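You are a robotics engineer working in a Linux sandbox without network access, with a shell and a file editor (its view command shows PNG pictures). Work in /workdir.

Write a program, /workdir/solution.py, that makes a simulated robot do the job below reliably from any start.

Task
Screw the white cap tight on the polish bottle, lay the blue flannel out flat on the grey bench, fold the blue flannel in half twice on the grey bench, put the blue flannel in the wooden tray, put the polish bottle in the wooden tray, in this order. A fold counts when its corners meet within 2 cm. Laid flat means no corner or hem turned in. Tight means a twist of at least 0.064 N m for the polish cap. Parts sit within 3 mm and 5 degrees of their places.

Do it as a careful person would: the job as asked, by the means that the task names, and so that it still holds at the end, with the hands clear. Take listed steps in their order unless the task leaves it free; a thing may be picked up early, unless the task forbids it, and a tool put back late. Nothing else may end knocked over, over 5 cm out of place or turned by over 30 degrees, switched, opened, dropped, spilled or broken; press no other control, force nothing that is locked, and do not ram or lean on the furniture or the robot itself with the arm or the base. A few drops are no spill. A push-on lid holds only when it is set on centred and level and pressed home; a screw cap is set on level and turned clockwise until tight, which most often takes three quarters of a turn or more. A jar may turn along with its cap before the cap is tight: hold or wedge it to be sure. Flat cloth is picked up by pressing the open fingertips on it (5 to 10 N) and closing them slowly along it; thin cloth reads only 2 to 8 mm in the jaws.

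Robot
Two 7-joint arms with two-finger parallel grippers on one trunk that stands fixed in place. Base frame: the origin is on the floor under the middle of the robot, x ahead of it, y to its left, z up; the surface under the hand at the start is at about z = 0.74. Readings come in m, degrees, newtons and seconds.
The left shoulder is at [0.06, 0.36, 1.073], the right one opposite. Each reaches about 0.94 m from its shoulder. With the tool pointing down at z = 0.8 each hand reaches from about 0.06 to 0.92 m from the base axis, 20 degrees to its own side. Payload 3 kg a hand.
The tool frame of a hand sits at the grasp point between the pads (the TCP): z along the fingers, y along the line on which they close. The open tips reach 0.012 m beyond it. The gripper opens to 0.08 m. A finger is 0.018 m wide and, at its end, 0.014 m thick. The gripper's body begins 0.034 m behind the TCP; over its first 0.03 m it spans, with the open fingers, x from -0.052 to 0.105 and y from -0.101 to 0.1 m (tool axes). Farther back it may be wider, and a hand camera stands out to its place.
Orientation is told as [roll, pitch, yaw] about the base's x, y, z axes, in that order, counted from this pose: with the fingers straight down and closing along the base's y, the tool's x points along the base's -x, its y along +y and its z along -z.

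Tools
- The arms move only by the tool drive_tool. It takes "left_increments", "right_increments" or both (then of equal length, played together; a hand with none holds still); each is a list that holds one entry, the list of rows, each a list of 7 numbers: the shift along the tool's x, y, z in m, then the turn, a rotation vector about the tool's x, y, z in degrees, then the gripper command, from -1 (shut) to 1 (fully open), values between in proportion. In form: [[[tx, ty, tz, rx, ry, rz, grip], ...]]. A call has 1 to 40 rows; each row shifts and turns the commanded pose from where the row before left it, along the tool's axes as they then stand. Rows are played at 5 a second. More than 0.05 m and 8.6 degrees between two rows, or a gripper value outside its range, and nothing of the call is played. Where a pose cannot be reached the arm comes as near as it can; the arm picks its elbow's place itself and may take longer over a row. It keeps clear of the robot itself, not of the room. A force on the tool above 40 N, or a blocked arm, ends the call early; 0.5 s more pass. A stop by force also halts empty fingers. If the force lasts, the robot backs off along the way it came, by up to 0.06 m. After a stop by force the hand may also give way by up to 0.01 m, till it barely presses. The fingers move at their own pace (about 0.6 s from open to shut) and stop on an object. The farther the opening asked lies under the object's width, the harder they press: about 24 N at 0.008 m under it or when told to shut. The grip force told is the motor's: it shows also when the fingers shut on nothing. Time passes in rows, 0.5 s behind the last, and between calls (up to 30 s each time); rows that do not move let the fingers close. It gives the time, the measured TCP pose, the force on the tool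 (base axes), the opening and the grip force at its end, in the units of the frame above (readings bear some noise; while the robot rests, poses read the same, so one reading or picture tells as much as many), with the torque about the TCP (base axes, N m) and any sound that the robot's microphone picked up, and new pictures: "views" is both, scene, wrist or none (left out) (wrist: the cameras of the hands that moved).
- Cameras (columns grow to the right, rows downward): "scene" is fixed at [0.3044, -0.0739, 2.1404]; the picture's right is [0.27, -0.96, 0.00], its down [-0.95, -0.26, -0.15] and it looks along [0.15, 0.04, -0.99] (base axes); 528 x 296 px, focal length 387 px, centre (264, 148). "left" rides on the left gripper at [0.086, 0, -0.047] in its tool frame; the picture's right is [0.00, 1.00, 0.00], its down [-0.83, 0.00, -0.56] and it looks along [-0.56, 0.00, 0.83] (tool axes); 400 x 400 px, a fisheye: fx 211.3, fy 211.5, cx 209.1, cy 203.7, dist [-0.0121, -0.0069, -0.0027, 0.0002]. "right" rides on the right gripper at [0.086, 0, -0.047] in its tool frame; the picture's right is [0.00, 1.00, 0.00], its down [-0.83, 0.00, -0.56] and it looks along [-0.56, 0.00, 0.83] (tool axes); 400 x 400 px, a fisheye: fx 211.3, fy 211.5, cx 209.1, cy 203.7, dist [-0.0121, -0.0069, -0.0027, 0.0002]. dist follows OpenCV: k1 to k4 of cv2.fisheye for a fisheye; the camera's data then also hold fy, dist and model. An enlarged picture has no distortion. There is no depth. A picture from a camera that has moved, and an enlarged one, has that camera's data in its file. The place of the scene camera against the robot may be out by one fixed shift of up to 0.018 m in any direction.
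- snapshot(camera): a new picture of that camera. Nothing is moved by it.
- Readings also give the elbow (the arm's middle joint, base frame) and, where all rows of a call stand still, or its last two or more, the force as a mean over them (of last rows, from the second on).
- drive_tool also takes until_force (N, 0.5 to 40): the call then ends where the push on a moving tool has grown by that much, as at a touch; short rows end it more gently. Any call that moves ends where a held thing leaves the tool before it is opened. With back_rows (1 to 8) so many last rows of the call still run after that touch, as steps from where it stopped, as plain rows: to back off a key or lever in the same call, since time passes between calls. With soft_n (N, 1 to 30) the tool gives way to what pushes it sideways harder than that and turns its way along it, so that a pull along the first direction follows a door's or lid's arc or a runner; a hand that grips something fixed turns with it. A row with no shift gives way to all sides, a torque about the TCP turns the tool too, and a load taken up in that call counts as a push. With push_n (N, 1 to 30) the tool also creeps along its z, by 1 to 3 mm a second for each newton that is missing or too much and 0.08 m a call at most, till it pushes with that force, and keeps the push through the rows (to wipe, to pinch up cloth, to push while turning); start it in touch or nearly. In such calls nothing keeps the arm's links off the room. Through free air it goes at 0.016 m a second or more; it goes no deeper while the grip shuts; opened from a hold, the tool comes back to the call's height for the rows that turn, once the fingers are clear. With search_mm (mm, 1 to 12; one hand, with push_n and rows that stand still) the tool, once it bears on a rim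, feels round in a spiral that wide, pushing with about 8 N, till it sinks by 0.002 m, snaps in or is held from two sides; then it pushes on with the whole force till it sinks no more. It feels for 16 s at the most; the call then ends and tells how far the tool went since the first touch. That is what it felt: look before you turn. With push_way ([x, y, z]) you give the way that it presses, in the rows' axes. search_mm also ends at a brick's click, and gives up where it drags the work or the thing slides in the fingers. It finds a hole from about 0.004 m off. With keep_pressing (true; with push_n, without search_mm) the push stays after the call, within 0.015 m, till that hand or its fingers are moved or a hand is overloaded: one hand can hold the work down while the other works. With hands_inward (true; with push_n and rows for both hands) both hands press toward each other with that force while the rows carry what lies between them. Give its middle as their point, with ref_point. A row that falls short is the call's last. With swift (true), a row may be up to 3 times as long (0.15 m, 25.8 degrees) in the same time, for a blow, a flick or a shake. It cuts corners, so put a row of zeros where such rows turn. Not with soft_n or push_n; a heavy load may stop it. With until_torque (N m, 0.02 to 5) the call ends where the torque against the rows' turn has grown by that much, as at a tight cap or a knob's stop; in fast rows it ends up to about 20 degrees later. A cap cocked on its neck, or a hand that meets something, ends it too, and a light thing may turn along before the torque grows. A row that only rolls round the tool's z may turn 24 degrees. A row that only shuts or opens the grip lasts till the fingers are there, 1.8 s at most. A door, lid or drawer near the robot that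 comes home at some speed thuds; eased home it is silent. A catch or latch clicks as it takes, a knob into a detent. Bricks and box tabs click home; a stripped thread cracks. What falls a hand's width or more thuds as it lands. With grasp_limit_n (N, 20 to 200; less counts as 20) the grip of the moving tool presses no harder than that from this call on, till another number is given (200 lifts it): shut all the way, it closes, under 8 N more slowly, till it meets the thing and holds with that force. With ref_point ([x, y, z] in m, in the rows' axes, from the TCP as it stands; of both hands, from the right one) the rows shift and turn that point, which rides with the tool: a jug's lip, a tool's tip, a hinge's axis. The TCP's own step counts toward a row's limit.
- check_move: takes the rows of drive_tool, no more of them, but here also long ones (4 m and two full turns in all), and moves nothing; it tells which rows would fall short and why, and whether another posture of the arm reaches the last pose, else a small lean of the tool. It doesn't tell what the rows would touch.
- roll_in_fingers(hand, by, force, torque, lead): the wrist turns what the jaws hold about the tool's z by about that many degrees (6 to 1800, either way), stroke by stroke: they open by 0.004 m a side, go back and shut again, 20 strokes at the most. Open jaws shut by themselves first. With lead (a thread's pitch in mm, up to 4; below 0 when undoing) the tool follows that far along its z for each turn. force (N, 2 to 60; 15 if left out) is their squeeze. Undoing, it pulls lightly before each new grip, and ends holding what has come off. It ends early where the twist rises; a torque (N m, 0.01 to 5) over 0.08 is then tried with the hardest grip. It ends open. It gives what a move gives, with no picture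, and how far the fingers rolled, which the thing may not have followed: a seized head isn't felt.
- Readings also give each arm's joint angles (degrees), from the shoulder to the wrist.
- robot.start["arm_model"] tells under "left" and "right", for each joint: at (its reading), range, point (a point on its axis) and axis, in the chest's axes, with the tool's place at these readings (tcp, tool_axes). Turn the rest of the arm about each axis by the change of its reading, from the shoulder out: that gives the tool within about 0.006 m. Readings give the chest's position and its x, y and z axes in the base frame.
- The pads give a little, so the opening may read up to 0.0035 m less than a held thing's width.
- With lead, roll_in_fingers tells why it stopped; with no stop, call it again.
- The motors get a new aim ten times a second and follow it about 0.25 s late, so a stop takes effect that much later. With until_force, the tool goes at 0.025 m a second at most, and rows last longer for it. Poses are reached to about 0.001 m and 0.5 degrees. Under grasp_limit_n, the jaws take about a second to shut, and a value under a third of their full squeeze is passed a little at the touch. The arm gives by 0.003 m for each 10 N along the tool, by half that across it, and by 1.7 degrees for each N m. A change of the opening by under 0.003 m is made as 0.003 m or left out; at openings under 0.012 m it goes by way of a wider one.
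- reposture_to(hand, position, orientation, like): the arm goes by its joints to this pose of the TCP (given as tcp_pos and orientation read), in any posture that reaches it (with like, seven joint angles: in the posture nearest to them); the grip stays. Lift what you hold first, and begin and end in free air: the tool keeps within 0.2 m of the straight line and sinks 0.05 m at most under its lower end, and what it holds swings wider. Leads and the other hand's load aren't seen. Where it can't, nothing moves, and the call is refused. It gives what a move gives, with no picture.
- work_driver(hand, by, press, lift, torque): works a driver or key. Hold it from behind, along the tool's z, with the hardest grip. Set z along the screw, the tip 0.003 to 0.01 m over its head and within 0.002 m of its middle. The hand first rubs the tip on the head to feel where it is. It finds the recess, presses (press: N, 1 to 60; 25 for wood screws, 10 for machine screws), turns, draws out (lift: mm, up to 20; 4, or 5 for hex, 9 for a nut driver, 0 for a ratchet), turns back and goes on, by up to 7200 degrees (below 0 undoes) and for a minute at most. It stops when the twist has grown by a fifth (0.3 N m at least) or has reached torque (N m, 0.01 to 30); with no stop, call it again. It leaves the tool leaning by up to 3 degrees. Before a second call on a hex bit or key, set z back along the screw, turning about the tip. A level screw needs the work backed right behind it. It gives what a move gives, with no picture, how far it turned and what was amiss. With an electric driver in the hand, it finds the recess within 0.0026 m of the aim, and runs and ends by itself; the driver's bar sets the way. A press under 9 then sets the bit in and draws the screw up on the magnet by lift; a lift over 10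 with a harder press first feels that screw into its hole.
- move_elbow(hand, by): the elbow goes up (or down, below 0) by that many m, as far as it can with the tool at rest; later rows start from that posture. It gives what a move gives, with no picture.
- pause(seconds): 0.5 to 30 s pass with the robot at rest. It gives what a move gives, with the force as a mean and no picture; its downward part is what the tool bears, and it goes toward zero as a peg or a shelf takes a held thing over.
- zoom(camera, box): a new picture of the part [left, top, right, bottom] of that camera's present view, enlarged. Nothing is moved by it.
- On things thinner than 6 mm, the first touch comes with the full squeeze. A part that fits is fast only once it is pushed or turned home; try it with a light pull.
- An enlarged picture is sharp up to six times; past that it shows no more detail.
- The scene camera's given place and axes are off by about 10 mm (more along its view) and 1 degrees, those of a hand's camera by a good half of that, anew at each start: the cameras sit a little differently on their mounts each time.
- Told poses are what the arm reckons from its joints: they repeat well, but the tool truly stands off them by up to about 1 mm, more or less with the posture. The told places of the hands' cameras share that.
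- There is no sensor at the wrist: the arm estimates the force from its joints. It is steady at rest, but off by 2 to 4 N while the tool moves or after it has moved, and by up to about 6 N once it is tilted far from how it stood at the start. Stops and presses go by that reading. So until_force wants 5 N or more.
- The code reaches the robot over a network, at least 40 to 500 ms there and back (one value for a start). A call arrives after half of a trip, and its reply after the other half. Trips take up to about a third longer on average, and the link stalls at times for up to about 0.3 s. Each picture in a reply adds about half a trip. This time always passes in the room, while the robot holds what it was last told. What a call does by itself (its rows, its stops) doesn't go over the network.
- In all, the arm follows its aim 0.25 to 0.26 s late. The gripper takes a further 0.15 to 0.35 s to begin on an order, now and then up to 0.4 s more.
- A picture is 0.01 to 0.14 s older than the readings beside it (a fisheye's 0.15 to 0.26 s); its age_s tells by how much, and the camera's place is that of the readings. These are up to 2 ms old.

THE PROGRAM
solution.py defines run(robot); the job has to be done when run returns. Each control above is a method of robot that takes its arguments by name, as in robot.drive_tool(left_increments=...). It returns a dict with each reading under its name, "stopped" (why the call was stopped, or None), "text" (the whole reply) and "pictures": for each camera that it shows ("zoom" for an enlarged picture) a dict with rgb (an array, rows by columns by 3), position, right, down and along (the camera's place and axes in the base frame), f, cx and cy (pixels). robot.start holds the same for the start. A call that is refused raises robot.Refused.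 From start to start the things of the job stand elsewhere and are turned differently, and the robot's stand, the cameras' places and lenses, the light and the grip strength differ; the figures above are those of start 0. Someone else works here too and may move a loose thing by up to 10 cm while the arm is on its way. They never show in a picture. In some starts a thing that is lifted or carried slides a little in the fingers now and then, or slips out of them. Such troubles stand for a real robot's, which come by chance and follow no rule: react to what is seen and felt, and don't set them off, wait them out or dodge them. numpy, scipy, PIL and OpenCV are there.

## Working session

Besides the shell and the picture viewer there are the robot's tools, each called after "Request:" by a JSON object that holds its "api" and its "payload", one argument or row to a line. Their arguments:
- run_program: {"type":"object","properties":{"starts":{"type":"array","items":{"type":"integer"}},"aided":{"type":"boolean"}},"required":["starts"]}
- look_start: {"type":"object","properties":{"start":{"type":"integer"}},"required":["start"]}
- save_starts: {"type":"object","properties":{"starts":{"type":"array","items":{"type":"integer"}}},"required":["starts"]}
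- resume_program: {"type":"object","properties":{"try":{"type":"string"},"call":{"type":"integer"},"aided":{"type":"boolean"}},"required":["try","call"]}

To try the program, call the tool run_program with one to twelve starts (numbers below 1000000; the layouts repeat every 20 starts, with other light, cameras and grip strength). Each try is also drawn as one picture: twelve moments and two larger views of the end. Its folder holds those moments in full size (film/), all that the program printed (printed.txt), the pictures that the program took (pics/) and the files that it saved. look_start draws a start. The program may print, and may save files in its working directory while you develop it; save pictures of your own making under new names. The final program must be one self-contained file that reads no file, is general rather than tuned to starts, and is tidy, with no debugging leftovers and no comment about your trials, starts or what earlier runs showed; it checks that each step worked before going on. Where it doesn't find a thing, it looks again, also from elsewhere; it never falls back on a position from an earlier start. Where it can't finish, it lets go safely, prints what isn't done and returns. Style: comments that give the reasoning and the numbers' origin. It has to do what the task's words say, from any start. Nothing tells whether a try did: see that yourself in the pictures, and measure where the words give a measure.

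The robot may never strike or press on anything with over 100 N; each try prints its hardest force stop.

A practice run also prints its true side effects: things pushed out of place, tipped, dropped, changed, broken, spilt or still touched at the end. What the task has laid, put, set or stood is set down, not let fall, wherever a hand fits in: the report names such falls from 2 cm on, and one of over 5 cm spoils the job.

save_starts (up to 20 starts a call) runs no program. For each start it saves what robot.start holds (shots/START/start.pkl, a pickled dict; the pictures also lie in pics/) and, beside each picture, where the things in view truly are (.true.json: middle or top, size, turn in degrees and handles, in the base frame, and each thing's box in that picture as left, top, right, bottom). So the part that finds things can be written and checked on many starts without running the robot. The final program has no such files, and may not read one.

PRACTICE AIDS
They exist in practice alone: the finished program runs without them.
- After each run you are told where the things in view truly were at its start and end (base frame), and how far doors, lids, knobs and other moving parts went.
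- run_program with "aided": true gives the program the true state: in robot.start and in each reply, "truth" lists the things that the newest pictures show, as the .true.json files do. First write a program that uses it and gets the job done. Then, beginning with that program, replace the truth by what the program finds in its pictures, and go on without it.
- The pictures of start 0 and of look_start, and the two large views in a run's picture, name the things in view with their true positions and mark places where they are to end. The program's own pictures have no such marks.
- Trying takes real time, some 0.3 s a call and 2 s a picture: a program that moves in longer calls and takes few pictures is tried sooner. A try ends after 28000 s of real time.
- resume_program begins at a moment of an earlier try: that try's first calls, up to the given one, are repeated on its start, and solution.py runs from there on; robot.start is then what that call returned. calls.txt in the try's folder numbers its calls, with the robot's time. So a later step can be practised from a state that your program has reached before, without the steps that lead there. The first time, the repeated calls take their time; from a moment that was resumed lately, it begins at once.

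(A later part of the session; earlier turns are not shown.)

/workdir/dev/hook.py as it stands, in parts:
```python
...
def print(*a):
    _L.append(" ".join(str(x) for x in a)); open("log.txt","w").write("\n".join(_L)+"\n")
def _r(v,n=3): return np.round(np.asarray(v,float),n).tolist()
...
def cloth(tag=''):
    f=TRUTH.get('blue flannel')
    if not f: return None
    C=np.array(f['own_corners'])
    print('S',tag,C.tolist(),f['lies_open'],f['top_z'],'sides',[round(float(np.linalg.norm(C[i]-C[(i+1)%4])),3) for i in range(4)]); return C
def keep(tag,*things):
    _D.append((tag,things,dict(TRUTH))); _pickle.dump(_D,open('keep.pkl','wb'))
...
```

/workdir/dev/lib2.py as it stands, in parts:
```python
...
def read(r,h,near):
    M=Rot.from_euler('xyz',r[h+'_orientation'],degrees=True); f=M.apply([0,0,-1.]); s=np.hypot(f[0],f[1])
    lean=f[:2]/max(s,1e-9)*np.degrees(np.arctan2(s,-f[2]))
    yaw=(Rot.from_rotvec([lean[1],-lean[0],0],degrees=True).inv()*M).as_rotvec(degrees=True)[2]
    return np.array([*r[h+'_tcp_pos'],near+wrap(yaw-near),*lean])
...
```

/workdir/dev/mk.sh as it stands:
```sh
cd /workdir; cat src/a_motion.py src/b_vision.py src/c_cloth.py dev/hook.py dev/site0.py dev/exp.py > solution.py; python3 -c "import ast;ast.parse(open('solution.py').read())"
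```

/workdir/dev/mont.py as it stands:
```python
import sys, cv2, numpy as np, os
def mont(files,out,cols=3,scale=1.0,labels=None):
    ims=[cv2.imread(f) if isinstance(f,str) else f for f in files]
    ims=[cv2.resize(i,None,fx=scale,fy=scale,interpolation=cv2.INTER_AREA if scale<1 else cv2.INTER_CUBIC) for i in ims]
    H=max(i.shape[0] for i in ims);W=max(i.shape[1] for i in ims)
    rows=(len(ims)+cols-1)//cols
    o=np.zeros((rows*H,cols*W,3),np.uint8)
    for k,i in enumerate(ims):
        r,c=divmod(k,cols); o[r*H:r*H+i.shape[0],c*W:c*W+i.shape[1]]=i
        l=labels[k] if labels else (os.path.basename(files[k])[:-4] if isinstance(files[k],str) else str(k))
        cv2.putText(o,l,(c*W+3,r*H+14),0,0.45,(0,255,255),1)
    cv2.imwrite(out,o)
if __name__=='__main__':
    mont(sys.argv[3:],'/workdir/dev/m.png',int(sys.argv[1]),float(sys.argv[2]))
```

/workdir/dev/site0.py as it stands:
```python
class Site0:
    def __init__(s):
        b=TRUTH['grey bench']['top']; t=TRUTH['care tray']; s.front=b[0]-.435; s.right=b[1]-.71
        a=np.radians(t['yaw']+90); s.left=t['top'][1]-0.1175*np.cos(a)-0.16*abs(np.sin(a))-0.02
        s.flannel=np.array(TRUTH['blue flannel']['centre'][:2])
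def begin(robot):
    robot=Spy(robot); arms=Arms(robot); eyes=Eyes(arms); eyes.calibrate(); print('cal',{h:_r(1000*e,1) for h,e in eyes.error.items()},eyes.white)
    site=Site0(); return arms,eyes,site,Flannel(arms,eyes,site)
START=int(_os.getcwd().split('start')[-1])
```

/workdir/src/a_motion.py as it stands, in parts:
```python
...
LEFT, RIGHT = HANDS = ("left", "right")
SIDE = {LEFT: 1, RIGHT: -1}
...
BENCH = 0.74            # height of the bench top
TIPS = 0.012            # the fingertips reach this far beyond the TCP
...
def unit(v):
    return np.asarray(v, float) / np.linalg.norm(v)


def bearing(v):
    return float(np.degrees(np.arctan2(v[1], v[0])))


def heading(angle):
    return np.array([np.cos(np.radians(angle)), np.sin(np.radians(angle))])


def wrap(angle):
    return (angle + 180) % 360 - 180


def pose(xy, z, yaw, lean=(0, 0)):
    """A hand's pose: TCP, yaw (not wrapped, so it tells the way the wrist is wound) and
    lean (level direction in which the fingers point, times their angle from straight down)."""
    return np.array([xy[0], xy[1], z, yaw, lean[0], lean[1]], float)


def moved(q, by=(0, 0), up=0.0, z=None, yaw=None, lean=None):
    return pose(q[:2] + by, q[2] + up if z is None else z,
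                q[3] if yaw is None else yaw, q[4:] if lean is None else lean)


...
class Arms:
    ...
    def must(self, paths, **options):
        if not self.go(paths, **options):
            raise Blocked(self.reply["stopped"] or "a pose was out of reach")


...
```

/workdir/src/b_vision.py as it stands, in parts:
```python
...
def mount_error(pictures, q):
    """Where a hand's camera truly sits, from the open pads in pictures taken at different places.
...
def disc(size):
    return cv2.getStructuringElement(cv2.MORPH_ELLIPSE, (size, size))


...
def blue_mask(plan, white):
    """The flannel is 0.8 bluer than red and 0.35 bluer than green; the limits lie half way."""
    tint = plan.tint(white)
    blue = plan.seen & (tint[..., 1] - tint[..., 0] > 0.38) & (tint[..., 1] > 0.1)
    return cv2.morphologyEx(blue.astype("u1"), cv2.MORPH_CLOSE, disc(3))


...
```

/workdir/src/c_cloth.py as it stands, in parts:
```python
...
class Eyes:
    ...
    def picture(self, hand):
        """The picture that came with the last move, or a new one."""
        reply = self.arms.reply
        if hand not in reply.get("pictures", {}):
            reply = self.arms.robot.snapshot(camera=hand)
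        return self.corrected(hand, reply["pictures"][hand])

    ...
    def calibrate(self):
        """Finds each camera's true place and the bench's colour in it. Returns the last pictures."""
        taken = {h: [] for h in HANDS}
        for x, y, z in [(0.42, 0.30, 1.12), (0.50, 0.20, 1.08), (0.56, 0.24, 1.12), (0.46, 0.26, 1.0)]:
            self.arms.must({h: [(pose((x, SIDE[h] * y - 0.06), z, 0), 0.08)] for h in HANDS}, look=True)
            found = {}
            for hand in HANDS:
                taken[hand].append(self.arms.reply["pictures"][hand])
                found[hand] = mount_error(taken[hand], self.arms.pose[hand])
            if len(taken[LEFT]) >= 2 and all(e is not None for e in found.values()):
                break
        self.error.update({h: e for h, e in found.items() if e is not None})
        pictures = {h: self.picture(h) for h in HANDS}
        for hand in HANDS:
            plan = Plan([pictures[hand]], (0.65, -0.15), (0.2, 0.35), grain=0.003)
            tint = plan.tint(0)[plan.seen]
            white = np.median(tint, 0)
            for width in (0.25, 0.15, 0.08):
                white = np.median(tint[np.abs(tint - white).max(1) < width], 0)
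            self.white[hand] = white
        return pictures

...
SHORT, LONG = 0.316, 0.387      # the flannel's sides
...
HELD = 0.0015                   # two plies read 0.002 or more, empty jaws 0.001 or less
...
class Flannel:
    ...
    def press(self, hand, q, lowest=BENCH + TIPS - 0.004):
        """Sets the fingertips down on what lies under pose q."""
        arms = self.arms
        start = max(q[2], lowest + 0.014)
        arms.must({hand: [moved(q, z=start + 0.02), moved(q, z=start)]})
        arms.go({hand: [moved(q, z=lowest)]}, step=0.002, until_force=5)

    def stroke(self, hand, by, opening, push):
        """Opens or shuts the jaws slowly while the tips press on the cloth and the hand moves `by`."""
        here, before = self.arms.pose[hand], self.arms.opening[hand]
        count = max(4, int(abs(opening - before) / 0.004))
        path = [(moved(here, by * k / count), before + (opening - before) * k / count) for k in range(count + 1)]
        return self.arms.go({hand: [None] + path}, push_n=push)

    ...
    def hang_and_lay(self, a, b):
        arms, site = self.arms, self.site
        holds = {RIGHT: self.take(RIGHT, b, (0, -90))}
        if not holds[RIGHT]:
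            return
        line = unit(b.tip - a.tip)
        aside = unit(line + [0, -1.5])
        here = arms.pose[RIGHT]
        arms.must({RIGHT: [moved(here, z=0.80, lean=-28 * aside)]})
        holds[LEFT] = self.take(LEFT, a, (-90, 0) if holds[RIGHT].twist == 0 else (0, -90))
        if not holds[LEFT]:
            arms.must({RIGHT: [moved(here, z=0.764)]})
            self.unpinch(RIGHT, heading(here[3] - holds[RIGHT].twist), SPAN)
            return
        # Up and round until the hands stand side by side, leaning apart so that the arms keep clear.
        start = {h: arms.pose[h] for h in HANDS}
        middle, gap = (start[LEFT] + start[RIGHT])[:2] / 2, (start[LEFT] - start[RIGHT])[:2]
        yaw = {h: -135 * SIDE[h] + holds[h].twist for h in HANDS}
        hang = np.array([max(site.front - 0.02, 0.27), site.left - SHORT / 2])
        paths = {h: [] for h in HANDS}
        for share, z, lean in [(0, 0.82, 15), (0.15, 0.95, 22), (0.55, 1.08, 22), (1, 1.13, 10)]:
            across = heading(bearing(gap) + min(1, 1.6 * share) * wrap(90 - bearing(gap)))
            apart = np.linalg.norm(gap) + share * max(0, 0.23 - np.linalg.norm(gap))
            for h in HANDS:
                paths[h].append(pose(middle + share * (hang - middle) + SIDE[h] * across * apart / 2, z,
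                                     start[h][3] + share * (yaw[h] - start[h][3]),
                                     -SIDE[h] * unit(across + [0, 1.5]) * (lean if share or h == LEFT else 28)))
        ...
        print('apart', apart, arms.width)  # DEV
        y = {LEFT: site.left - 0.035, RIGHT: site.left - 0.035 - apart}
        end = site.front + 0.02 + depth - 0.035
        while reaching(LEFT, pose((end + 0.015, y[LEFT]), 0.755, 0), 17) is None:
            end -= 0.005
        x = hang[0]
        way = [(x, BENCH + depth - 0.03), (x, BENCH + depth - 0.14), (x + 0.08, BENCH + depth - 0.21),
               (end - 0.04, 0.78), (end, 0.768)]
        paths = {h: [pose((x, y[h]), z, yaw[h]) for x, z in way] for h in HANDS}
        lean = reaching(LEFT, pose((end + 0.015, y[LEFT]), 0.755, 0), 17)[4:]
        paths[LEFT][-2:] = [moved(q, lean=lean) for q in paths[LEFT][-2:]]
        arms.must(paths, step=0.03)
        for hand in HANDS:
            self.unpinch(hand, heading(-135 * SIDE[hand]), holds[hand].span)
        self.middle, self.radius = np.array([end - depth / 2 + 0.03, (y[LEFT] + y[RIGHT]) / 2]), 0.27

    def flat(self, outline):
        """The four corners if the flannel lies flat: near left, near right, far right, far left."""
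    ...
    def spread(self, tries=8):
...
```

Request:
{"api": "run_program", "payload": {
  "starts": [9,29,49],
  "aided": true
}}

```text
start 9: the program ran to its end; ended at 64 s after 137 calls; force stops 0; side effects: none; picture: runs/021_start9/film.png
truly, at the start (base frame, m): polish bottle middle [0.487, 0.132, 0.792], turned -23.0 degrees; polish cap middle [0.476, 0.044, 0.748], turned -137.0 degrees; blue flannel middle [0.569, -0.316, 0.759], its own corners [[0.478, -0.305, 0.741], [0.571, -0.332, 0.741], [0.723, -0.343, 0.741], [0.52, -0.197, 0.744]], 30% lying open; grey bench top [0.795, 0.168, 0.74], turned -90.0 degrees; care tray top [0.721, 0.029, 0.745], turned -92.0 degrees; black power plug middle [0.563, 0.238, 0.745], turned -170.0 degrees; white power plug middle [0.513, 0.231, 0.745], turned -168.0 degrees; orange patch plug middle [0.463, 0.272, 0.746], turned -160.0 degrees; white power lead middle [0.513, 0.34, 0.742]; black power lead middle [0.563, 0.39, 0.742]; orange patch lead middle [0.463, 0.375, 0.743]; blue patch plug middle [0.413, 0.355, 0.746], turned -162.0 degrees; white power plug middle [0.513, 0.449, 0.745], turned -167.0 degrees; wooden tray middle [0.721, 0.029, 0.752], turned -92.0 degrees; orange patch plug middle [0.463, 0.478, 0.746], turned -160.0 degrees; black power plug middle [0.513, 0.528, 0.745], turned -170.0 degrees
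truly, at the end (base frame, m): polish bottle middle [0.487, 0.132, 0.792], turned -23.0 degrees; polish cap middle [0.476, 0.044, 0.748], turned -137.0 degrees; blue flannel middle [0.569, -0.316, 0.759], its own corners [[0.478, -0.305, 0.741], [0.571, -0.332, 0.741], [0.723, -0.343, 0.741], [0.52, -0.197, 0.744]], 30% lying open; grey bench top [0.795, 0.168, 0.74], turned -90.0 degrees; care tray top [0.721, 0.029, 0.745], turned -92.0 degrees; white power plug middle [0.513, 0.231, 0.745], turned -168.0 degrees; orange patch plug middle [0.463, 0.272, 0.746], turned -160.0 degrees; black power plug middle [0.563, 0.238, 0.745], turned -170.0 degrees; white power lead middle [0.513, 0.34, 0.742]; blue patch plug middle [0.413, 0.355, 0.746], turned -162.0 degrees; orange patch lead middle [0.463, 0.375, 0.743]; black power lead middle [0.563, 0.39, 0.742]; white power plug middle [0.513, 0.449, 0.745], turned -167.0 degrees; orange patch plug middle [0.463, 0.478, 0.746], turned -160.0 degrees; wooden tray middle [0.721, 0.029, 0.752], turned -92.0 degrees

start 29: the program ran to its end; ended at 55 s after 60 calls; force stops 0; side effects: none; picture: runs/021_start29/film.png
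truly, at the start (base frame, m): polish bottle middle [0.487, 0.132, 0.792], turned -23.0 degrees; polish cap middle [0.476, 0.044, 0.748], turned -137.0 degrees; blue flannel middle [0.569, -0.316, 0.759], its own corners [[0.478, -0.305, 0.741], [0.571, -0.332, 0.741], [0.723, -0.343, 0.741], [0.52, -0.197, 0.744]], 30% lying open; grey bench top [0.795, 0.168, 0.74], turned -90.0 degrees; care tray top [0.721, 0.029, 0.745], turned -92.0 degrees; black power plug middle [0.563, 0.238, 0.745], turned -170.0 degrees; white power plug middle [0.513, 0.231, 0.745], turned -168.0 degrees; orange patch plug middle [0.463, 0.272, 0.746], turned -160.0 degrees; white power lead middle [0.513, 0.34, 0.742]; black power lead middle [0.563, 0.39, 0.742]; orange patch lead middle [0.463, 0.375, 0.743]; blue patch plug middle [0.413, 0.355, 0.746], turned -162.0 degrees; white power plug middle [0.513, 0.449, 0.745], turned -167.0 degrees; wooden tray middle [0.721, 0.029, 0.752], turned -92.0 degrees
truly, at the end (base frame, m): polish bottle middle [0.487, 0.132, 0.792], turned -23.0 degrees; polish cap middle [0.476, 0.044, 0.748], turned -137.0 degrees; blue flannel middle [0.569, -0.316, 0.759], its own corners [[0.478, -0.305, 0.741], [0.571, -0.332, 0.741], [0.723, -0.343, 0.741], [0.52, -0.197, 0.744]], 30% lying open; grey bench top [0.795, 0.168, 0.74], turned -90.0 degrees; care tray top [0.721, 0.029, 0.745], turned -92.0 degrees; white power plug middle [0.513, 0.231, 0.745], turned -168.0 degrees; black power plug middle [0.563, 0.238, 0.745], turned -170.0 degrees; wooden tray middle [0.721, 0.029, 0.752], turned -92.0 degrees; orange patch plug middle [0.463, 0.272, 0.746], turned -160.0 degrees; white power lead middle [0.513, 0.34, 0.742]; orange patch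 lead middle [0.463, 0.375, 0.743]; black power lead middle [0.563, 0.39, 0.742]; blue patch plug middle [0.413, 0.355, 0.746], turned -162.0 degrees; white power plug middle [0.513, 0.449, 0.745], turned -167.0 degrees; orange patch plug middle [0.463, 0.478, 0.746], turned -160.0 degrees

start 49: the program ran to its end; ended at 33 s after 60 calls; force stops 0; side effects: none; picture: runs/021_start49/film.png
truly, at the start (base frame, m): polish bottle middle [0.487, 0.132, 0.792], turned -23.0 degrees; polish cap middle [0.476, 0.044, 0.748], turned -137.0 degrees; blue flannel middle [0.569, -0.316, 0.759], its own corners [[0.478, -0.305, 0.741], [0.571, -0.332, 0.741], [0.723, -0.343, 0.741], [0.52, -0.197, 0.744]], 30% lying open; grey bench top [0.795, 0.168, 0.74], turned -90.0 degrees; care tray top [0.721, 0.029, 0.745], turned -92.0 degrees; white power plug middle [0.513, 0.231, 0.745], turned -168.0 degrees; black power plug middle [0.563, 0.238, 0.745], turned -170.0 degrees; orange patch plug middle [0.463, 0.272, 0.746], turned -160.0 degrees; white power lead middle [0.513, 0.34, 0.742]; orange patch lead middle [0.463, 0.375, 0.743]; blue patch plug middle [0.413, 0.355, 0.746], turned -162.0 degrees; black power lead middle [0.563, 0.39, 0.742]; white power plug middle [0.513, 0.449, 0.745], turned -167.0 degrees; orange patch plug middle [0.463, 0.478, 0.746], turned -160.0 degrees; wooden tray middle [0.721, 0.029, 0.752], turned -92.0 degrees; black power plug middle [0.513, 0.528, 0.745], turned -170.0 degrees
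truly, at the end (base frame, m): polish bottle middle [0.487, 0.132, 0.792], turned -23.0 degrees; polish cap middle [0.476, 0.044, 0.748], turned -137.0 degrees; blue flannel middle [0.569, -0.316, 0.759], its own corners [[0.478, -0.305, 0.741], [0.571, -0.332, 0.741], [0.723, -0.343, 0.741], [0.52, -0.197, 0.744]], 30% lying open; grey bench top [0.795, 0.168, 0.74], turned -90.0 degrees; care tray top [0.721, 0.029, 0.745], turned -92.0 degrees; white power plug middle [0.513, 0.231, 0.745], turned -168.0 degrees; orange patch plug middle [0.463, 0.272, 0.746], turned -160.0 degrees; black power plug middle [0.563, 0.238, 0.745], turned -170.0 degrees; blue patch plug middle [0.413, 0.355, 0.746], turned -162.0 degrees; white power lead middle [0.513, 0.34, 0.742]; orange patch lead middle [0.463, 0.375, 0.743]; wooden tray middle [0.721, 0.029, 0.752], turned -92.0 degrees; black power lead middle [0.563, 0.39, 0.742]; white power plug middle [0.513, 0.449, 0.745], turned -167.0 degrees; orange patch plug middle [0.463, 0.478, 0.746], turned -160.0 degrees
```

```bash
cd /workdir && for s in 9 29 49; do tr -d "'" < runs/021_start$s/log.txt; done
```

```text
0 0 [(0.28, reach), (0.24, reach), (0.2, reach), (0.18, reach), (0.16, arm), (0.14, arm), (0.12, arm)]
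0 10 [(0.28, reach), (0.24, reach), (0.2, reach), (0.18, reach), (0.16, reach), (0.14, reach), (0.12, arm)]
0 18 [(0.28, reach), (0.24, reach), (0.2, reach), (0.18, reach), (0.16, reach), (0.14, reach), (0.12, reach)]
20 0 [(0.28, reach), (0.24, reach), (0.2, ok), (0.18, ok), (0.16, ok), (0.14, ok), (0.12, ok)]
20 10 [(0.28, reach), (0.24, reach), (0.2, reach), (0.18, reach), (0.16, ok), (0.14, ok), (0.12, ok)]
20 18 [(0.28, reach), (0.24, reach), (0.2, reach), (0.18, reach), (0.16, reach), (0.14, ok), (0.12, ok)]
near 0 1.13 [(0.32, True), (0.3, True), (0.28, True), (0.26, True), (0.24, True), (0.22, True)]
near 0 1.0 [(0.32, True), (0.3, True), (0.28, True), (0.26, False), (0.24, False), (0.22, False)]
near 0 0.9 [(0.32, True), (0.3, False), (0.28, False), (0.26, False), (0.24, False), (0.22, False)]
near 10 1.13 [(0.32, True), (0.3, True), (0.28, True), (0.26, True), (0.24, True), (0.22, True)]
near 10 1.0 [(0.32, True), (0.3, True), (0.28, True), (0.26, True), (0.24, True), (0.22, False)]
near 10 0.9 [(0.32, True), (0.3, True), (0.28, True), (0.26, False), (0.24, False), (0.22, False)]
near 20 1.13 [(0.32, True), (0.3, True), (0.28, True), (0.26, True), (0.24, True), (0.22, True)]
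near 20 1.0 [(0.32, True), (0.3, True), (0.28, True), (0.26, True), (0.24, True), (0.22, True)]
near 20 0.9 [(0.32, True), (0.3, True), (0.28, True), (0.26, True), (0.24, True), (0.22, False)]
near 30 1.13 [(0.32, True), (0.3, True), (0.28, True), (0.26, True), (0.24, True), (0.22, True)]
near 30 1.0 [(0.32, True), (0.3, True), (0.28, True), (0.26, True), (0.24, True), (0.22, True)]
near 30 0.9 [(0.32, True), (0.3, True), (0.28, True), (0.26, True), (0.24, True), (0.22, True)]
45 0 [(0.28, ok), (0.24, ok), (0.2, ok), (0.18, ok), (0.16, ok), (0.14, ok), (0.12, ok)]
45 10 [(0.28, ok), (0.24, ok), (0.2, ok), (0.18, ok), (0.16, ok), (0.14, ok), (0.12, ok)]
45 18 [(0.28, ok), (0.24, ok), (0.2, ok), (0.18, ok), (0.16, ok), (0.14, ok), (0.12, ok)]
70 0 [(0.28, ok), (0.24, ok), (0.2, ok), (0.18, ok), (0.16, ok), (0.14, ok), (0.12, ok)]
70 10 [(0.28, ok), (0.24, ok), (0.2, ok), (0.18, ok), (0.16, ok), (0.14, ok), (0.12, ok)]
70 18 [(0.28, ok), (0.24, ok), (0.2, ok), (0.18, ok), (0.16, ok), (0.14, ok), (0.12, ok)]
90 0 [(0.28, ok), (0.24, ok), (0.2, ok), (0.18, ok), (0.16, ok), (0.14, ok), (0.12, ok)]
90 10 [(0.28, ok), (0.24, ok), (0.2, ok), (0.18, ok), (0.16, ok), (0.14, ok), (0.12, ok)]
90 18 [(0.28, ok), (0.24, ok), (0.2, ok), (0.18, ok), (0.16, ok), (0.14, ok), (0.12, ok)]
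115 0 [(0.28, ok), (0.24, ok), (0.2, ok), (0.18, arm), (0.16, arm), (0.14, arm), (0.12, arm)]
115 10 [(0.28, ok), (0.24, ok), (0.2, ok), (0.18, ok), (0.16, ok), (0.14, ok), (0.12, arm)]
115 18 [(0.28, ok), (0.24, ok), (0.2, ok), (0.18, ok), (0.16, ok), (0.14, ok), (0.12, ok)]
```

```bash
cd /workdir && cat > dev/t3.py <<'EOF'
import sys; sys.path.insert(0,'/workdir/dev')
import pickle,glob,cv2,numpy as np; from mont import mont
ims=[]
for f in ['020_start85','020_start75','020_start48']:
    tag,th,T=pickle.load(open('runs/'+f+'/keep.pkl','rb'))[0]
    rgb=cv2.GaussianBlur(th[0].astype('f4'),(0,0),0.8); l=np.log(rgb+8); t=l[...,[0,2]]-l[...,[1]]; t-=np.median(t[:30].reshape(-1,2),0)
    d=t[...,1]-t[...,0]
    ims+= [th[0][...,::-1].copy(), cv2.applyColorMap(np.clip(d*255,0,255).astype('u1'),cv2.COLORMAP_TURBO), np.dstack([(d>0.38),(d>0.2),(d>0.12)]).astype('u1')*255]
mont(ims,'dev/m.png',3,1.0)
EOF
python3 dev/t3.py; ls runs/020_start48/pics | head; python3 - <<'EOF'
import sys; sys.path.insert(0,'/workdir/dev')
from mont import mont; import glob,cv2
a=cv2.imread('/workdir/dev/m.png'); fs=[]
for s in (48,75,85): fs+=sorted(glob.glob(f'/workdir/runs/020_start{s}/pics/*right.png'))[:3][-2:]
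print(fs); mont(fs,'/workdir/dev/m2.png',2,0.85); b=cv2.imread('/workdir/dev/m2.png'); b=cv2.resize(b,(b.shape[1]*a.shape[0]//b.shape[0],a.shape[0])); import numpy as np; cv2.imwrite('/workdir/dev/m.png',np.hstack([a,b]))
EOF
```

```text
000_left.json
000_left.png
000_right.json
000_right.png
000_scene.json
000_scene.png
001_left.json
001_left.png
001_right.json
001_right.png
['/workdir/runs/020_start48/pics/001_right.png', '/workdir/runs/020_start48/pics/002_right.png', '/workdir/runs/020_start75/pics/001_right.png', '/workdir/runs/020_start75/pics/002_right.png', '/workdir/runs/020_start85/pics/001_right.png', '/workdir/runs/020_start85/pics/002_right.png']
```

View /workdir/dev/m.png

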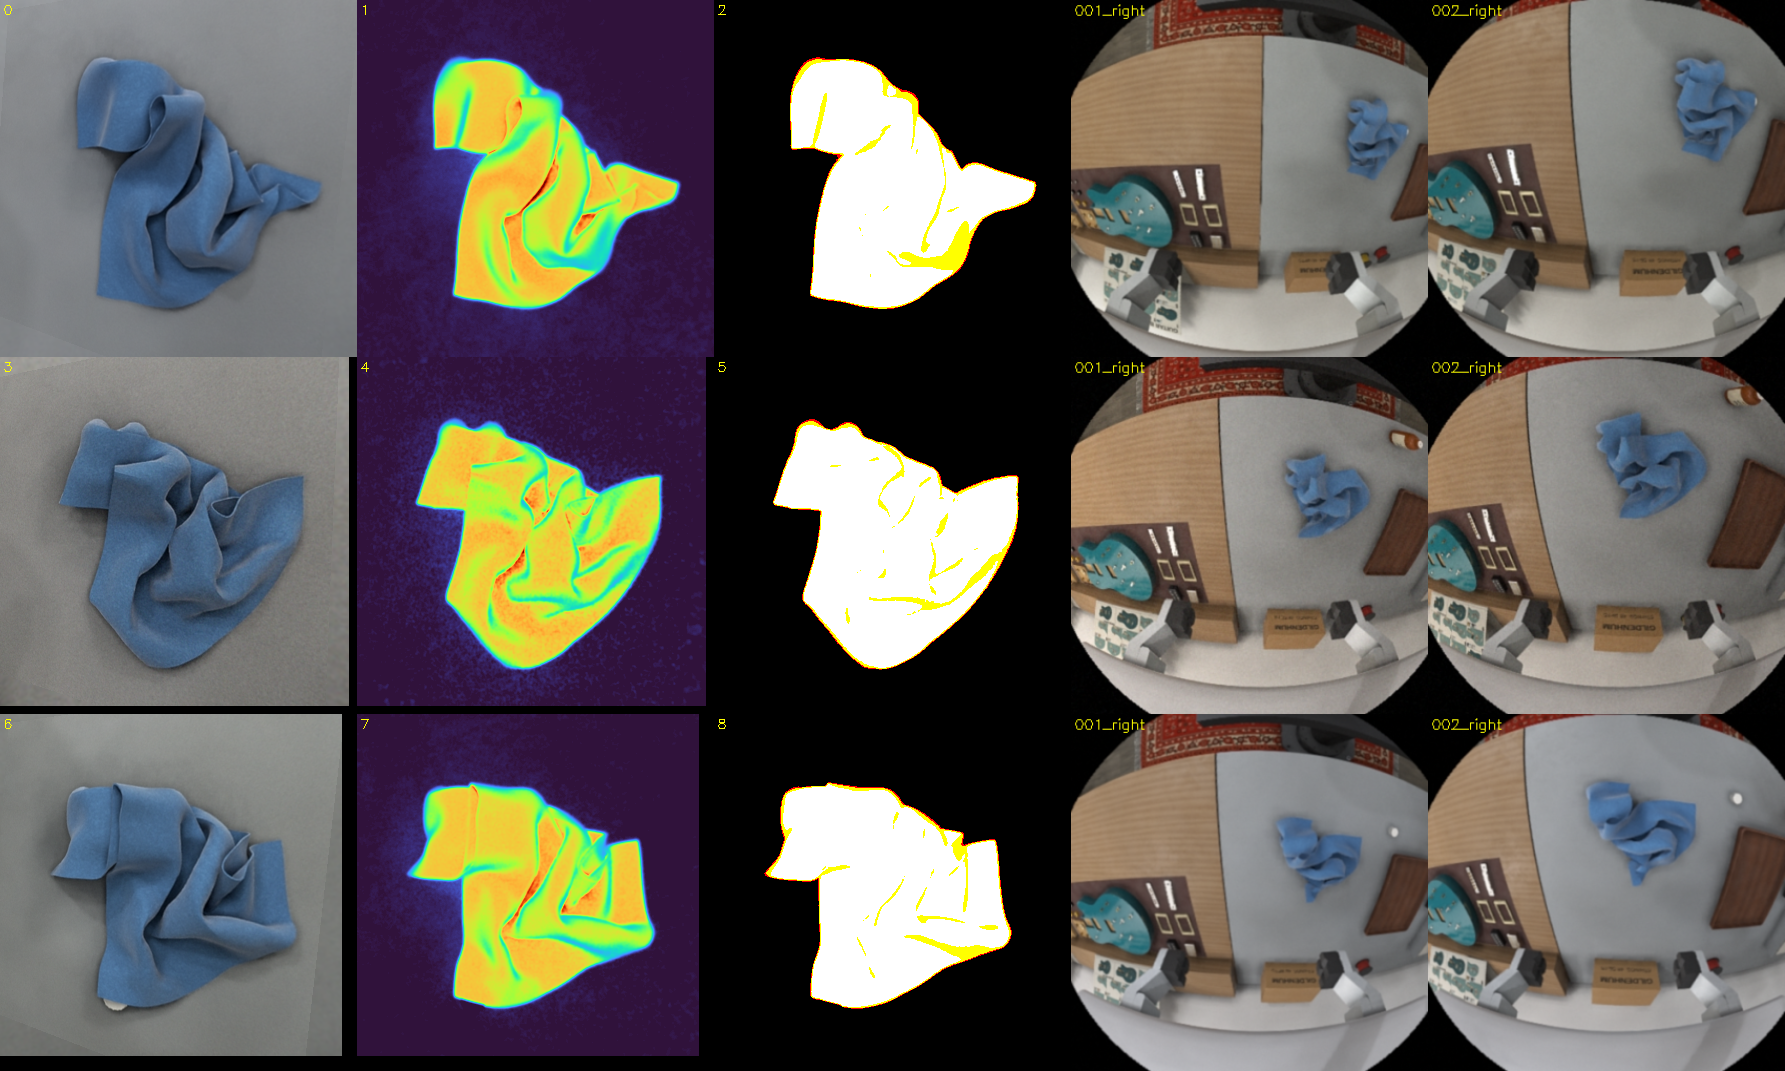

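```bash
cd /workdir && python3 - <<'EOF'
import re
p='src/b_vision.py'; s=open(p).read()
s=s.replace('''    """The flannel is 0.8 bluer than red and 0.35 bluer than green; the limits lie half way."""
    tint = plan.tint(white)
    blue = plan.seen & (tint[..., 1] - tint[..., 0] > 0.38) & (tint[..., 1] > 0.1)
    return cv2.morphologyEx(blue.astype("u1"), cv2.MORPH_CLOSE, disc(3))''','''    """The flannel is 0.75 bluer than red, so its edge lies at half that; the sheen on its
    ridges brings it down to 0.2. Teal things are no bluer than they are green."""
    tint = plan.tint(white)
    blueness = (tint[..., 1] - tint[..., 0]) * (plan.seen & (tint[..., 1] > 0.04))
    sheen = cv2.erode((blueness > 0.18).astype("u1"), disc(5))
    return cv2.morphologyEx((blueness > 0.38) | sheen, cv2.MORPH_CLOSE, disc(3))''')
open(p,'w').write(s)
p='src/c_cloth.py'; s=open(p).read()
a=s.index('        taken = {h: [] for h in HANDS}'); b=s.index('        pictures = {h: self.picture(h) for h in HANDS}')
s=s[:a]+'''        taken, found = {h: [] for h in HANDS}, {}
        settled = set()
        # low enough for the pads to stand against the bench, and turned so that the background changes
        for x, y, z, yaw in [(0.44, 0.27, 0.97, 0), (0.42, 0.22, 0.95, 25), (0.54, 0.22, 0.97, 5),
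                             (0.50, 0.30, 0.96, 40), (0.40, 0.20, 0.95, -10), (0.60, 0.30, 0.95, 20)]:
            self.arms.must({h: [(pose((x, SIDE[h] * y - 0.03), z, -SIDE[h] * yaw), 0.08)] for h in HANDS},
                           look=True)
            for hand in HANDS:
                taken[hand].append(self.arms.reply["pictures"][hand])
                error = mount_error(taken[hand], self.arms.pose[hand])
                if error is not None:
                    if len(taken[hand]) > 2 and hand in found and np.linalg.norm((error - found[hand])[:3]) < 0.001:
                        settled.add(hand)
                    found[hand] = error
            print('cal', {h: _r(1000 * e, 1) for h, e in found.items()})  # DEV
            if len(settled) == 2:
                break
        self.error.update(found)
        self.arms.must({h: [pose((0.5, SIDE[h] * 0.2 - 0.06), 1.1, 0)] for h in HANDS}, look=True)
'''+s[b:]
# right hand makes room; lean while hanging near the trunk
s=s.replace('''        line = unit(b.tip - a.tip)
        aside = unit(line + [0, -1.5])
        here = arms.pose[RIGHT]
        arms.must({RIGHT: [moved(here, z=0.80, lean=-28 * aside)]})
''','''        here = arms.pose[RIGHT]
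        aside = heading(np.clip(wrap(bearing(here[:2] - a.tip) + 90) - 25, -60, 45) - 90)
        here = pose(a.tip + aside * np.clip(np.linalg.norm(here[:2] - a.tip), 0.22, 0.3), 0.80, here[3])
        arms.must({RIGHT: [moved(here, lean=-25 * unit(aside + [0, -1.5]))]}, step=0.025)
''')
s=s.replace('''hang = np.array([max(site.front - 0.02, 0.27), site.left - SHORT / 2])''','''hang = np.array([max(site.front - 0.02, 0.25), site.left - SHORT / 2])''')
s=s.replace('''        paths = {h: [pose((x, y[h]), z, yaw[h]) for x, z in way] for h in HANDS}
''','''        # close to the trunk the fingers point back, or the elbows would have to fold too far
        paths = {h: [pose((x, y[h]), z, yaw[h], (-np.clip((0.35 - x) * 220, 0, 22), 0)) for x, z in way]
                 for h in HANDS}
''')
open(p,'w').write(s)
EOF
cat > dev/exp.py <<'EOF'
def mid_pinch(F,hand,xy,w,span,push=7):
    arms=F.arms
    yaw=bearing(w)-180*(hand==LEFT); here=arms.pose[hand]
    q=pose(xy,0.76,yaw)
    arms.must({hand:[(moved(here,z=max(here[2],0.86)),span),moved(q,z=0.86)]})
    F.press(hand,q); F.stroke(hand,np.zeros(2),0.0,push)
    arms.must({hand:[moved(arms.pose[hand],up=0.012)]},look=True); cloth('pinched')
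    return arms.width[hand]>HELD
def carry_lay(F,end,beta,sign,D):
    arms=F.arms; P={h:arms.pose[h].copy() for h in HANDS}
    mid=(P[LEFT]+P[RIGHT])[:2]/2; gap=(P[LEFT]-P[RIGHT])[:2]; L=np.linalg.norm(gap); b0=bearing(gap)
    def both(m,z,b): return {h:pose(m+SIDE[h]*heading(b)*L/2,z,b-180*(h==LEFT)) for h in HANDS}
    def go(ps,**k): arms.must({h:[p[h] for p in ps] for h in HANDS},**k)
    top=BENCH+TIPS+D+0.01
    go([both(mid,top,b0)],step=0.02,look=True); cloth('hang')
    u=sign*heading(beta-90); s=end-u*(D+0.05)
    go([both(mid+(s-mid)*k/4,top,b0+(beta-b0)*k/4) for k in range(1,5)],step=0.02,turn=5,look=True); cloth('hang2')
    go([both(s+u*a,z,beta) for a,z in [(0.35*D,top-0.3*D),(0.8*D,top-0.72*D),(D+0.02,0.78),(D+0.05,0.765)]],step=0.015,look=True); cloth('laid')
    arms.must({h:[(None,0.03)]*3+[moved(arms.pose[h],z=0.86)] for h in HANDS},look=True); cloth('released')
def run(robot):
    arms,eyes,site,F=begin(robot); v=(START//20)%6
    try:
        try: F.spread(1)
        except Blocked: raise
        except Failed: pass
        out=F.look(); F.flat(out); C=cloth('flat')[:,:2]
        C=C[np.argsort([(bearing(p-C.mean(0))-90)%360 for p in C])]
        w=unit(C[0]-C[1]); u=np.array([w[1],-w[0]])
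        span,off=[(0.04,0),(0.06,0),(0.08,0),(0.04,0.008),(0.06,0.008),(0.05,-0.008)][v]
        if not mid_pinch(F,RIGHT,C[1]+unit(C[2]-C[1])*(LONG/2+off)+0.016*w,w,span): return
        if not mid_pinch(F,LEFT,C[0]+unit(C[3]-C[0])*(LONG/2+off)-0.016*w,w,span): return
        end=np.array([site.front+0.27,C[:,1].mean()])
        carry_lay(F,end,115,1,LONG/2)
        F.middle=end-0.09*heading(25); F.radius=0.22; out=F.look(); C=cloth('fold1')[:,:2]
        box=cv2.minAreaRect(out.astype('f4')); print('box',box)
        c=np.array(box[0]); B=cv2.boxPoints(box); e=[B[1]-B[0],B[2]-B[1]]; e.sort(key=np.linalg.norm); w=unit(e[0]); w=w*np.sign(w@heading(25)); L=np.linalg.norm(e[0])
        c=c+np.array([w[1],-w[0]])*((C.mean(0)-c)@np.array([w[1],-w[0]]))
        if not mid_pinch(F,RIGHT,c-w*(L/2-0.025),w,span,10): return
        if not mid_pinch(F,LEFT,c+w*(L/2-0.02),w,span,10): return
        end=np.array([site.front+0.25,c[1]])
        carry_lay(F,end,90,1,SHORT/2)
        F.middle=end-[0.08,0]; F.radius=0.16; out=F.look(); C=cloth('fold2')
    except Failed as e: print('FAILED',e)
EOF
sh dev/mk.sh
```

```text
(no output)
```

Request:
{"api": "run_program", "payload": {
  "starts": [14,29,54,69,94,109],
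  "aided": true
}}

```text
start 14: the program ran to its end; ended at 40 s after 20 calls; force stops 0; side effects: none; picture: runs/022_start14/film.png
truly, at the start (base frame, m): polish bottle middle [0.339, -0.012, 0.792], turned -171.0 degrees; polish cap middle [0.35, 0.172, 0.748], turned 135.0 degrees; blue flannel middle [0.538, -0.293, 0.763], its own corners [[0.432, -0.298, 0.742], [0.521, -0.297, 0.741], [0.703, -0.276, 0.741], [0.468, -0.177, 0.741]], 30% lying open; grey bench top [0.695, 0.168, 0.74], turned -90.0 degrees; care tray top [0.559, 0.051, 0.745], turned -82.0 degrees; wooden tray middle [0.559, 0.051, 0.752], turned -82.0 degrees; black power plug middle [0.463, 0.238, 0.745], turned -170.0 degrees; white power plug middle [0.413, 0.231, 0.745], turned -168.0 degrees; orange patch plug middle [0.363, 0.272, 0.746], turned -160.0 degrees; white power lead middle [0.413, 0.34, 0.742]; black power lead middle [0.463, 0.39, 0.742]; orange patch lead middle [0.363, 0.375, 0.743]; blue patch plug middle [0.313, 0.355, 0.746], turned -162.0 degrees
truly, at the end (base frame, m): polish bottle middle [0.339, -0.012, 0.792], turned -171.0 degrees; polish cap middle [0.35, 0.172, 0.748], turned 135.0 degrees; blue flannel middle [0.54, -0.303, 0.763], its own corners [[0.431, -0.298, 0.742], [0.521, -0.297, 0.741], [0.655, -0.374, 0.743], [0.503, -0.164, 0.741]], 26% lying open; grey bench top [0.695, 0.168, 0.74], turned -90.0 degrees; care tray top [0.559, 0.051, 0.745], turned -82.0 degrees; wooden tray middle [0.559, 0.051, 0.752], turned -82.0 degrees; tailpiece middle [0.625, -0.715, 0.747], turned -94.0 degrees; string stock case middle [1.025, -0.325, 0.8], turned -96.0 degrees; saddle bridge middle [0.625, -0.78, 0.746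], turned -85.0 degrees

start 29: the program ran to its end; ended at 85 s after 31 calls; force stops 0; side effects: care flannel is still touched; picture: runs/022_start29/film.png
truly, at the start (base frame, m): polish bottle middle [0.487, 0.132, 0.792], turned -23.0 degrees; polish cap middle [0.476, 0.044, 0.748], turned -137.0 degrees; blue flannel middle [0.569, -0.316, 0.759], its own corners [[0.478, -0.305, 0.741], [0.571, -0.332, 0.741], [0.723, -0.343, 0.741], [0.52, -0.197, 0.744]], 30% lying open; grey bench top [0.795, 0.168, 0.74], turned -90.0 degrees; care tray top [0.721, 0.029, 0.745], turned -92.0 degrees; black power plug middle [0.563, 0.238, 0.745], turned -170.0 degrees; white power plug middle [0.513, 0.231, 0.745], turned -168.0 degrees; orange patch plug middle [0.463, 0.272, 0.746], turned -160.0 degrees; white power lead middle [0.513, 0.34, 0.742]; black power lead middle [0.563, 0.39, 0.742]; orange patch lead middle [0.463, 0.375, 0.743]; blue patch plug middle [0.413, 0.355, 0.746], turned -162.0 degrees; white power plug middle [0.513, 0.449, 0.745], turned -167.0 degrees; wooden tray middle [0.721, 0.029, 0.752], turned -92.0 degrees
truly, at the end (base frame, m): polish bottle middle [0.487, 0.132, 0.792], turned -23.0 degrees; polish cap middle [0.476, 0.044, 0.748], turned -137.0 degrees; blue flannel middle [0.575, -0.334, 0.757], its own corners [[0.478, -0.305, 0.741], [0.571, -0.333, 0.741], [0.658, -0.428, 0.746], [0.593, -0.189, 0.745]], 25% lying open; grey bench top [0.795, 0.168, 0.74], turned -90.0 degrees; care tray top [0.721, 0.029, 0.745], turned -92.0 degrees; wooden tray middle [0.721, 0.029, 0.752], turned -92.0 degrees; tailpiece middle [0.725, -0.715, 0.747], turned -94.0 degrees; pickup ring middle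 [0.845, -0.698, 0.744], turned -87.0 degrees; saddle bridge middle [0.725, -0.78, 0.746], turned -85.0 degrees

start 54: the program ran to its end; ended at 46 s after 21 calls; force stops 0; side effects: none; picture: runs/022_start54/film.png
truly, at the start (base frame, m): polish bottle middle [0.339, -0.012, 0.792], turned -171.0 degrees; polish cap middle [0.35, 0.172, 0.748], turned 135.0 degrees; blue flannel middle [0.538, -0.293, 0.763], its own corners [[0.432, -0.298, 0.742], [0.521, -0.297, 0.741], [0.703, -0.276, 0.741], [0.468, -0.177, 0.741]], 30% lying open; grey bench top [0.695, 0.168, 0.74], turned -90.0 degrees; care tray top [0.559, 0.051, 0.745], turned -82.0 degrees; wooden tray middle [0.559, 0.051, 0.752], turned -82.0 degrees; black power plug middle [0.463, 0.238, 0.745], turned -170.0 degrees; white power plug middle [0.413, 0.231, 0.745], turned -168.0 degrees; white power lead middle [0.413, 0.34, 0.742]; black power lead middle [0.463, 0.39, 0.742]; orange patch plug middle [0.363, 0.272, 0.746], turned -160.0 degrees
truly, at the end (base frame, m): polish bottle middle [0.339, -0.012, 0.792], turned -171.0 degrees; polish cap middle [0.35, 0.172, 0.748], turned 135.0 degrees; blue flannel middle [0.542, -0.302, 0.763], its own corners [[0.431, -0.299, 0.742], [0.521, -0.297, 0.741], [0.663, -0.361, 0.742], [0.498, -0.167, 0.741]], 26% lying open; grey bench top [0.695, 0.168, 0.74], turned -90.0 degrees; care tray top [0.559, 0.051, 0.745], turned -82.0 degrees; wooden tray middle [0.559, 0.051, 0.752], turned -82.0 degrees; pickup ring middle [0.745, -0.698, 0.744], turned -87.0 degrees; tailpiece middle [0.625, -0.715, 0.747], turned -94.0 degrees; string stock case middle [1.025, -0.325, 0.8], turned -96.0 degrees; silver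 pickup middle [0.86, -0.7, 0.752], turned -93.0 degrees; saddle bridge middle [0.625, -0.78, 0.746], turned -85.0 degrees; pickup ring middle [0.745, -0.778, 0.744], turned -92.0 degrees

start 69: the program ran to its end; ended at 46 s after 23 calls; force stops 0; side effects: none; picture: runs/022_start69/film.png
truly, at the start (base frame, m): polish bottle middle [0.487, 0.132, 0.792], turned -23.0 degrees; polish cap middle [0.476, 0.044, 0.748], turned -137.0 degrees; blue flannel middle [0.569, -0.316, 0.759], its own corners [[0.478, -0.305, 0.741], [0.571, -0.332, 0.741], [0.723, -0.343, 0.741], [0.52, -0.197, 0.744]], 30% lying open; grey bench top [0.795, 0.168, 0.74], turned -90.0 degrees; care tray top [0.721, 0.029, 0.745], turned -92.0 degrees; black power plug middle [0.563, 0.238, 0.745], turned -170.0 degrees; white power plug middle [0.513, 0.231, 0.745], turned -168.0 degrees; orange patch plug middle [0.463, 0.272, 0.746], turned -160.0 degrees; white power lead middle [0.513, 0.34, 0.742]; black power lead middle [0.563, 0.39, 0.742]; orange patch lead middle [0.463, 0.375, 0.743]; blue patch plug middle [0.413, 0.355, 0.746], turned -162.0 degrees; white power plug middle [0.513, 0.449, 0.745], turned -167.0 degrees; orange patch plug middle [0.463, 0.478, 0.746], turned -160.0 degrees; black power plug middle [0.513, 0.528, 0.745], turned -170.0 degrees; black power plug middle [0.563, 0.542, 0.745], turned -170.0 degrees
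truly, at the end (base frame, m): polish bottle middle [0.487, 0.132, 0.792], turned -23.0 degrees; polish cap middle [0.476, 0.044, 0.748], turned -137.0 degrees; blue flannel middle [0.57, -0.332, 0.759], its own corners [[0.478, -0.305, 0.741], [0.572, -0.333, 0.741], [0.668, -0.421, 0.745], [0.566, -0.19, 0.744]], 24% lying open; grey bench top [0.795, 0.168, 0.74], turned -90.0 degrees; care tray top [0.721, 0.029, 0.745], turned -92.0 degrees; wooden tray middle [0.721, 0.029, 0.752], turned -92.0 degrees; tailpiece middle [0.725, -0.715, 0.747], turned -94.0 degrees; pickup ring middle [0.845, -0.698, 0.744], turned -87.0 degrees; saddle bridge middle [0.725, -0.78, 0.746], turned -85.0 degrees; pickup ring middle [0.845, -0.778, 0.744], turned -92.0 degrees; silver pickup middle [0.96, -0.7, 0.752], turned -93.0 degrees

start 94: the program ran to its end; ended at 42 s after 21 calls; force stops 0; side effects: none; picture: runs/022_start94/film.png
truly, at the start (base frame, m): polish bottle middle [0.339, -0.012, 0.792], turned -171.0 degrees; polish cap middle [0.35, 0.172, 0.748], turned 135.0 degrees; blue flannel middle [0.538, -0.293, 0.763], its own corners [[0.432, -0.298, 0.742], [0.521, -0.297, 0.741], [0.703, -0.276, 0.741], [0.468, -0.177, 0.741]], 30% lying open; grey bench top [0.695, 0.168, 0.74], turned -90.0 degrees; care tray top [0.559, 0.051, 0.745], turned -82.0 degrees; wooden tray middle [0.559, 0.051, 0.752], turned -82.0 degrees; black power plug middle [0.463, 0.238, 0.745], turned -170.0 degrees; white power plug middle [0.413, 0.231, 0.745], turned -168.0 degrees; orange patch plug middle [0.363, 0.272, 0.746], turned -160.0 degrees; white power lead middle [0.413, 0.34, 0.742]; black power lead middle [0.463, 0.39, 0.742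]; orange patch lead middle [0.363, 0.375, 0.743]; blue patch plug middle [0.313, 0.355, 0.746], turned -162.0 degrees
truly, at the end (base frame, m): polish bottle middle [0.339, -0.012, 0.792], turned -171.0 degrees; blue flannel middle [0.54, -0.302, 0.763], its own corners [[0.431, -0.298, 0.742], [0.521, -0.297, 0.741], [0.657, -0.372, 0.761], [0.501, -0.166, 0.741]], 26% lying open; grey bench top [0.695, 0.168, 0.74], turned -90.0 degrees; care tray top [0.559, 0.051, 0.745], turned -82.0 degrees; wooden tray middle [0.559, 0.051, 0.752], turned -82.0 degrees; pickup ring middle [0.745, -0.698, 0.744], turned -87.0 degrees; tailpiece middle [0.625, -0.715, 0.747], turned -94.0 degrees; string stock case middle [1.025, -0.325, 0.8], turned -96.0 degrees; silver pickup middle [0.86, -0.7, 0.752], turned -93.0 degrees; pickup ring middle [0.745, -0.778, 0.744], turned -92.0 degrees

start 109: the program ran to its end; ended at 89 s after 31 calls; force stops 0; side effects: care flannel is still touched; picture: runs/022_start109/film.png
truly, at the start (base frame, m): polish bottle middle [0.488, 0.132, 0.792], turned -23.0 degrees; polish cap middle [0.476, 0.044, 0.748], turned -137.0 degrees; blue flannel middle [0.569, -0.317, 0.759], its own corners [[0.478, -0.306, 0.741], [0.571, -0.332, 0.741], [0.722, -0.343, 0.741], [0.52, -0.198, 0.744]], 30% lying open; grey bench top [0.795, 0.168, 0.74], turned -90.0 degrees; care tray top [0.721, 0.029, 0.745], turned -92.0 degrees; black power plug middle [0.563, 0.238, 0.745], turned -170.0 degrees; white power plug middle [0.513, 0.231, 0.745], turned -168.0 degrees; orange patch plug middle [0.463, 0.272, 0.746], turned -160.0 degrees; white power lead middle [0.513, 0.34, 0.742]; wooden tray middle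 [0.721, 0.029, 0.752], turned -92.0 degrees; black power lead middle [0.563, 0.39, 0.742]; orange patch lead middle [0.463, 0.375, 0.743]; blue patch plug middle [0.413, 0.355, 0.746], turned -162.0 degrees
truly, at the end (base frame, m): polish bottle middle [0.488, 0.132, 0.792], turned -23.0 degrees; polish cap middle [0.476, 0.044, 0.748], turned -137.0 degrees; blue flannel middle [0.584, -0.336, 0.757], its own corners [[0.478, -0.305, 0.741], [0.574, -0.333, 0.741], [0.685, -0.419, 0.757], [0.592, -0.193, 0.745]], 24% lying open; grey bench top [0.795, 0.168, 0.74], turned -90.0 degrees; care tray top [0.721, 0.029, 0.745], turned -92.0 degrees; wooden tray middle [0.721, 0.029, 0.752], turned -92.0 degrees; tailpiece middle [0.725, -0.715, 0.747], turned -94.0 degrees; pickup ring middle [0.845, -0.698, 0.744], turned -87.0 degrees; saddle bridge middle [0.725, -0.78, 0.746], turned -85.0 degrees
```

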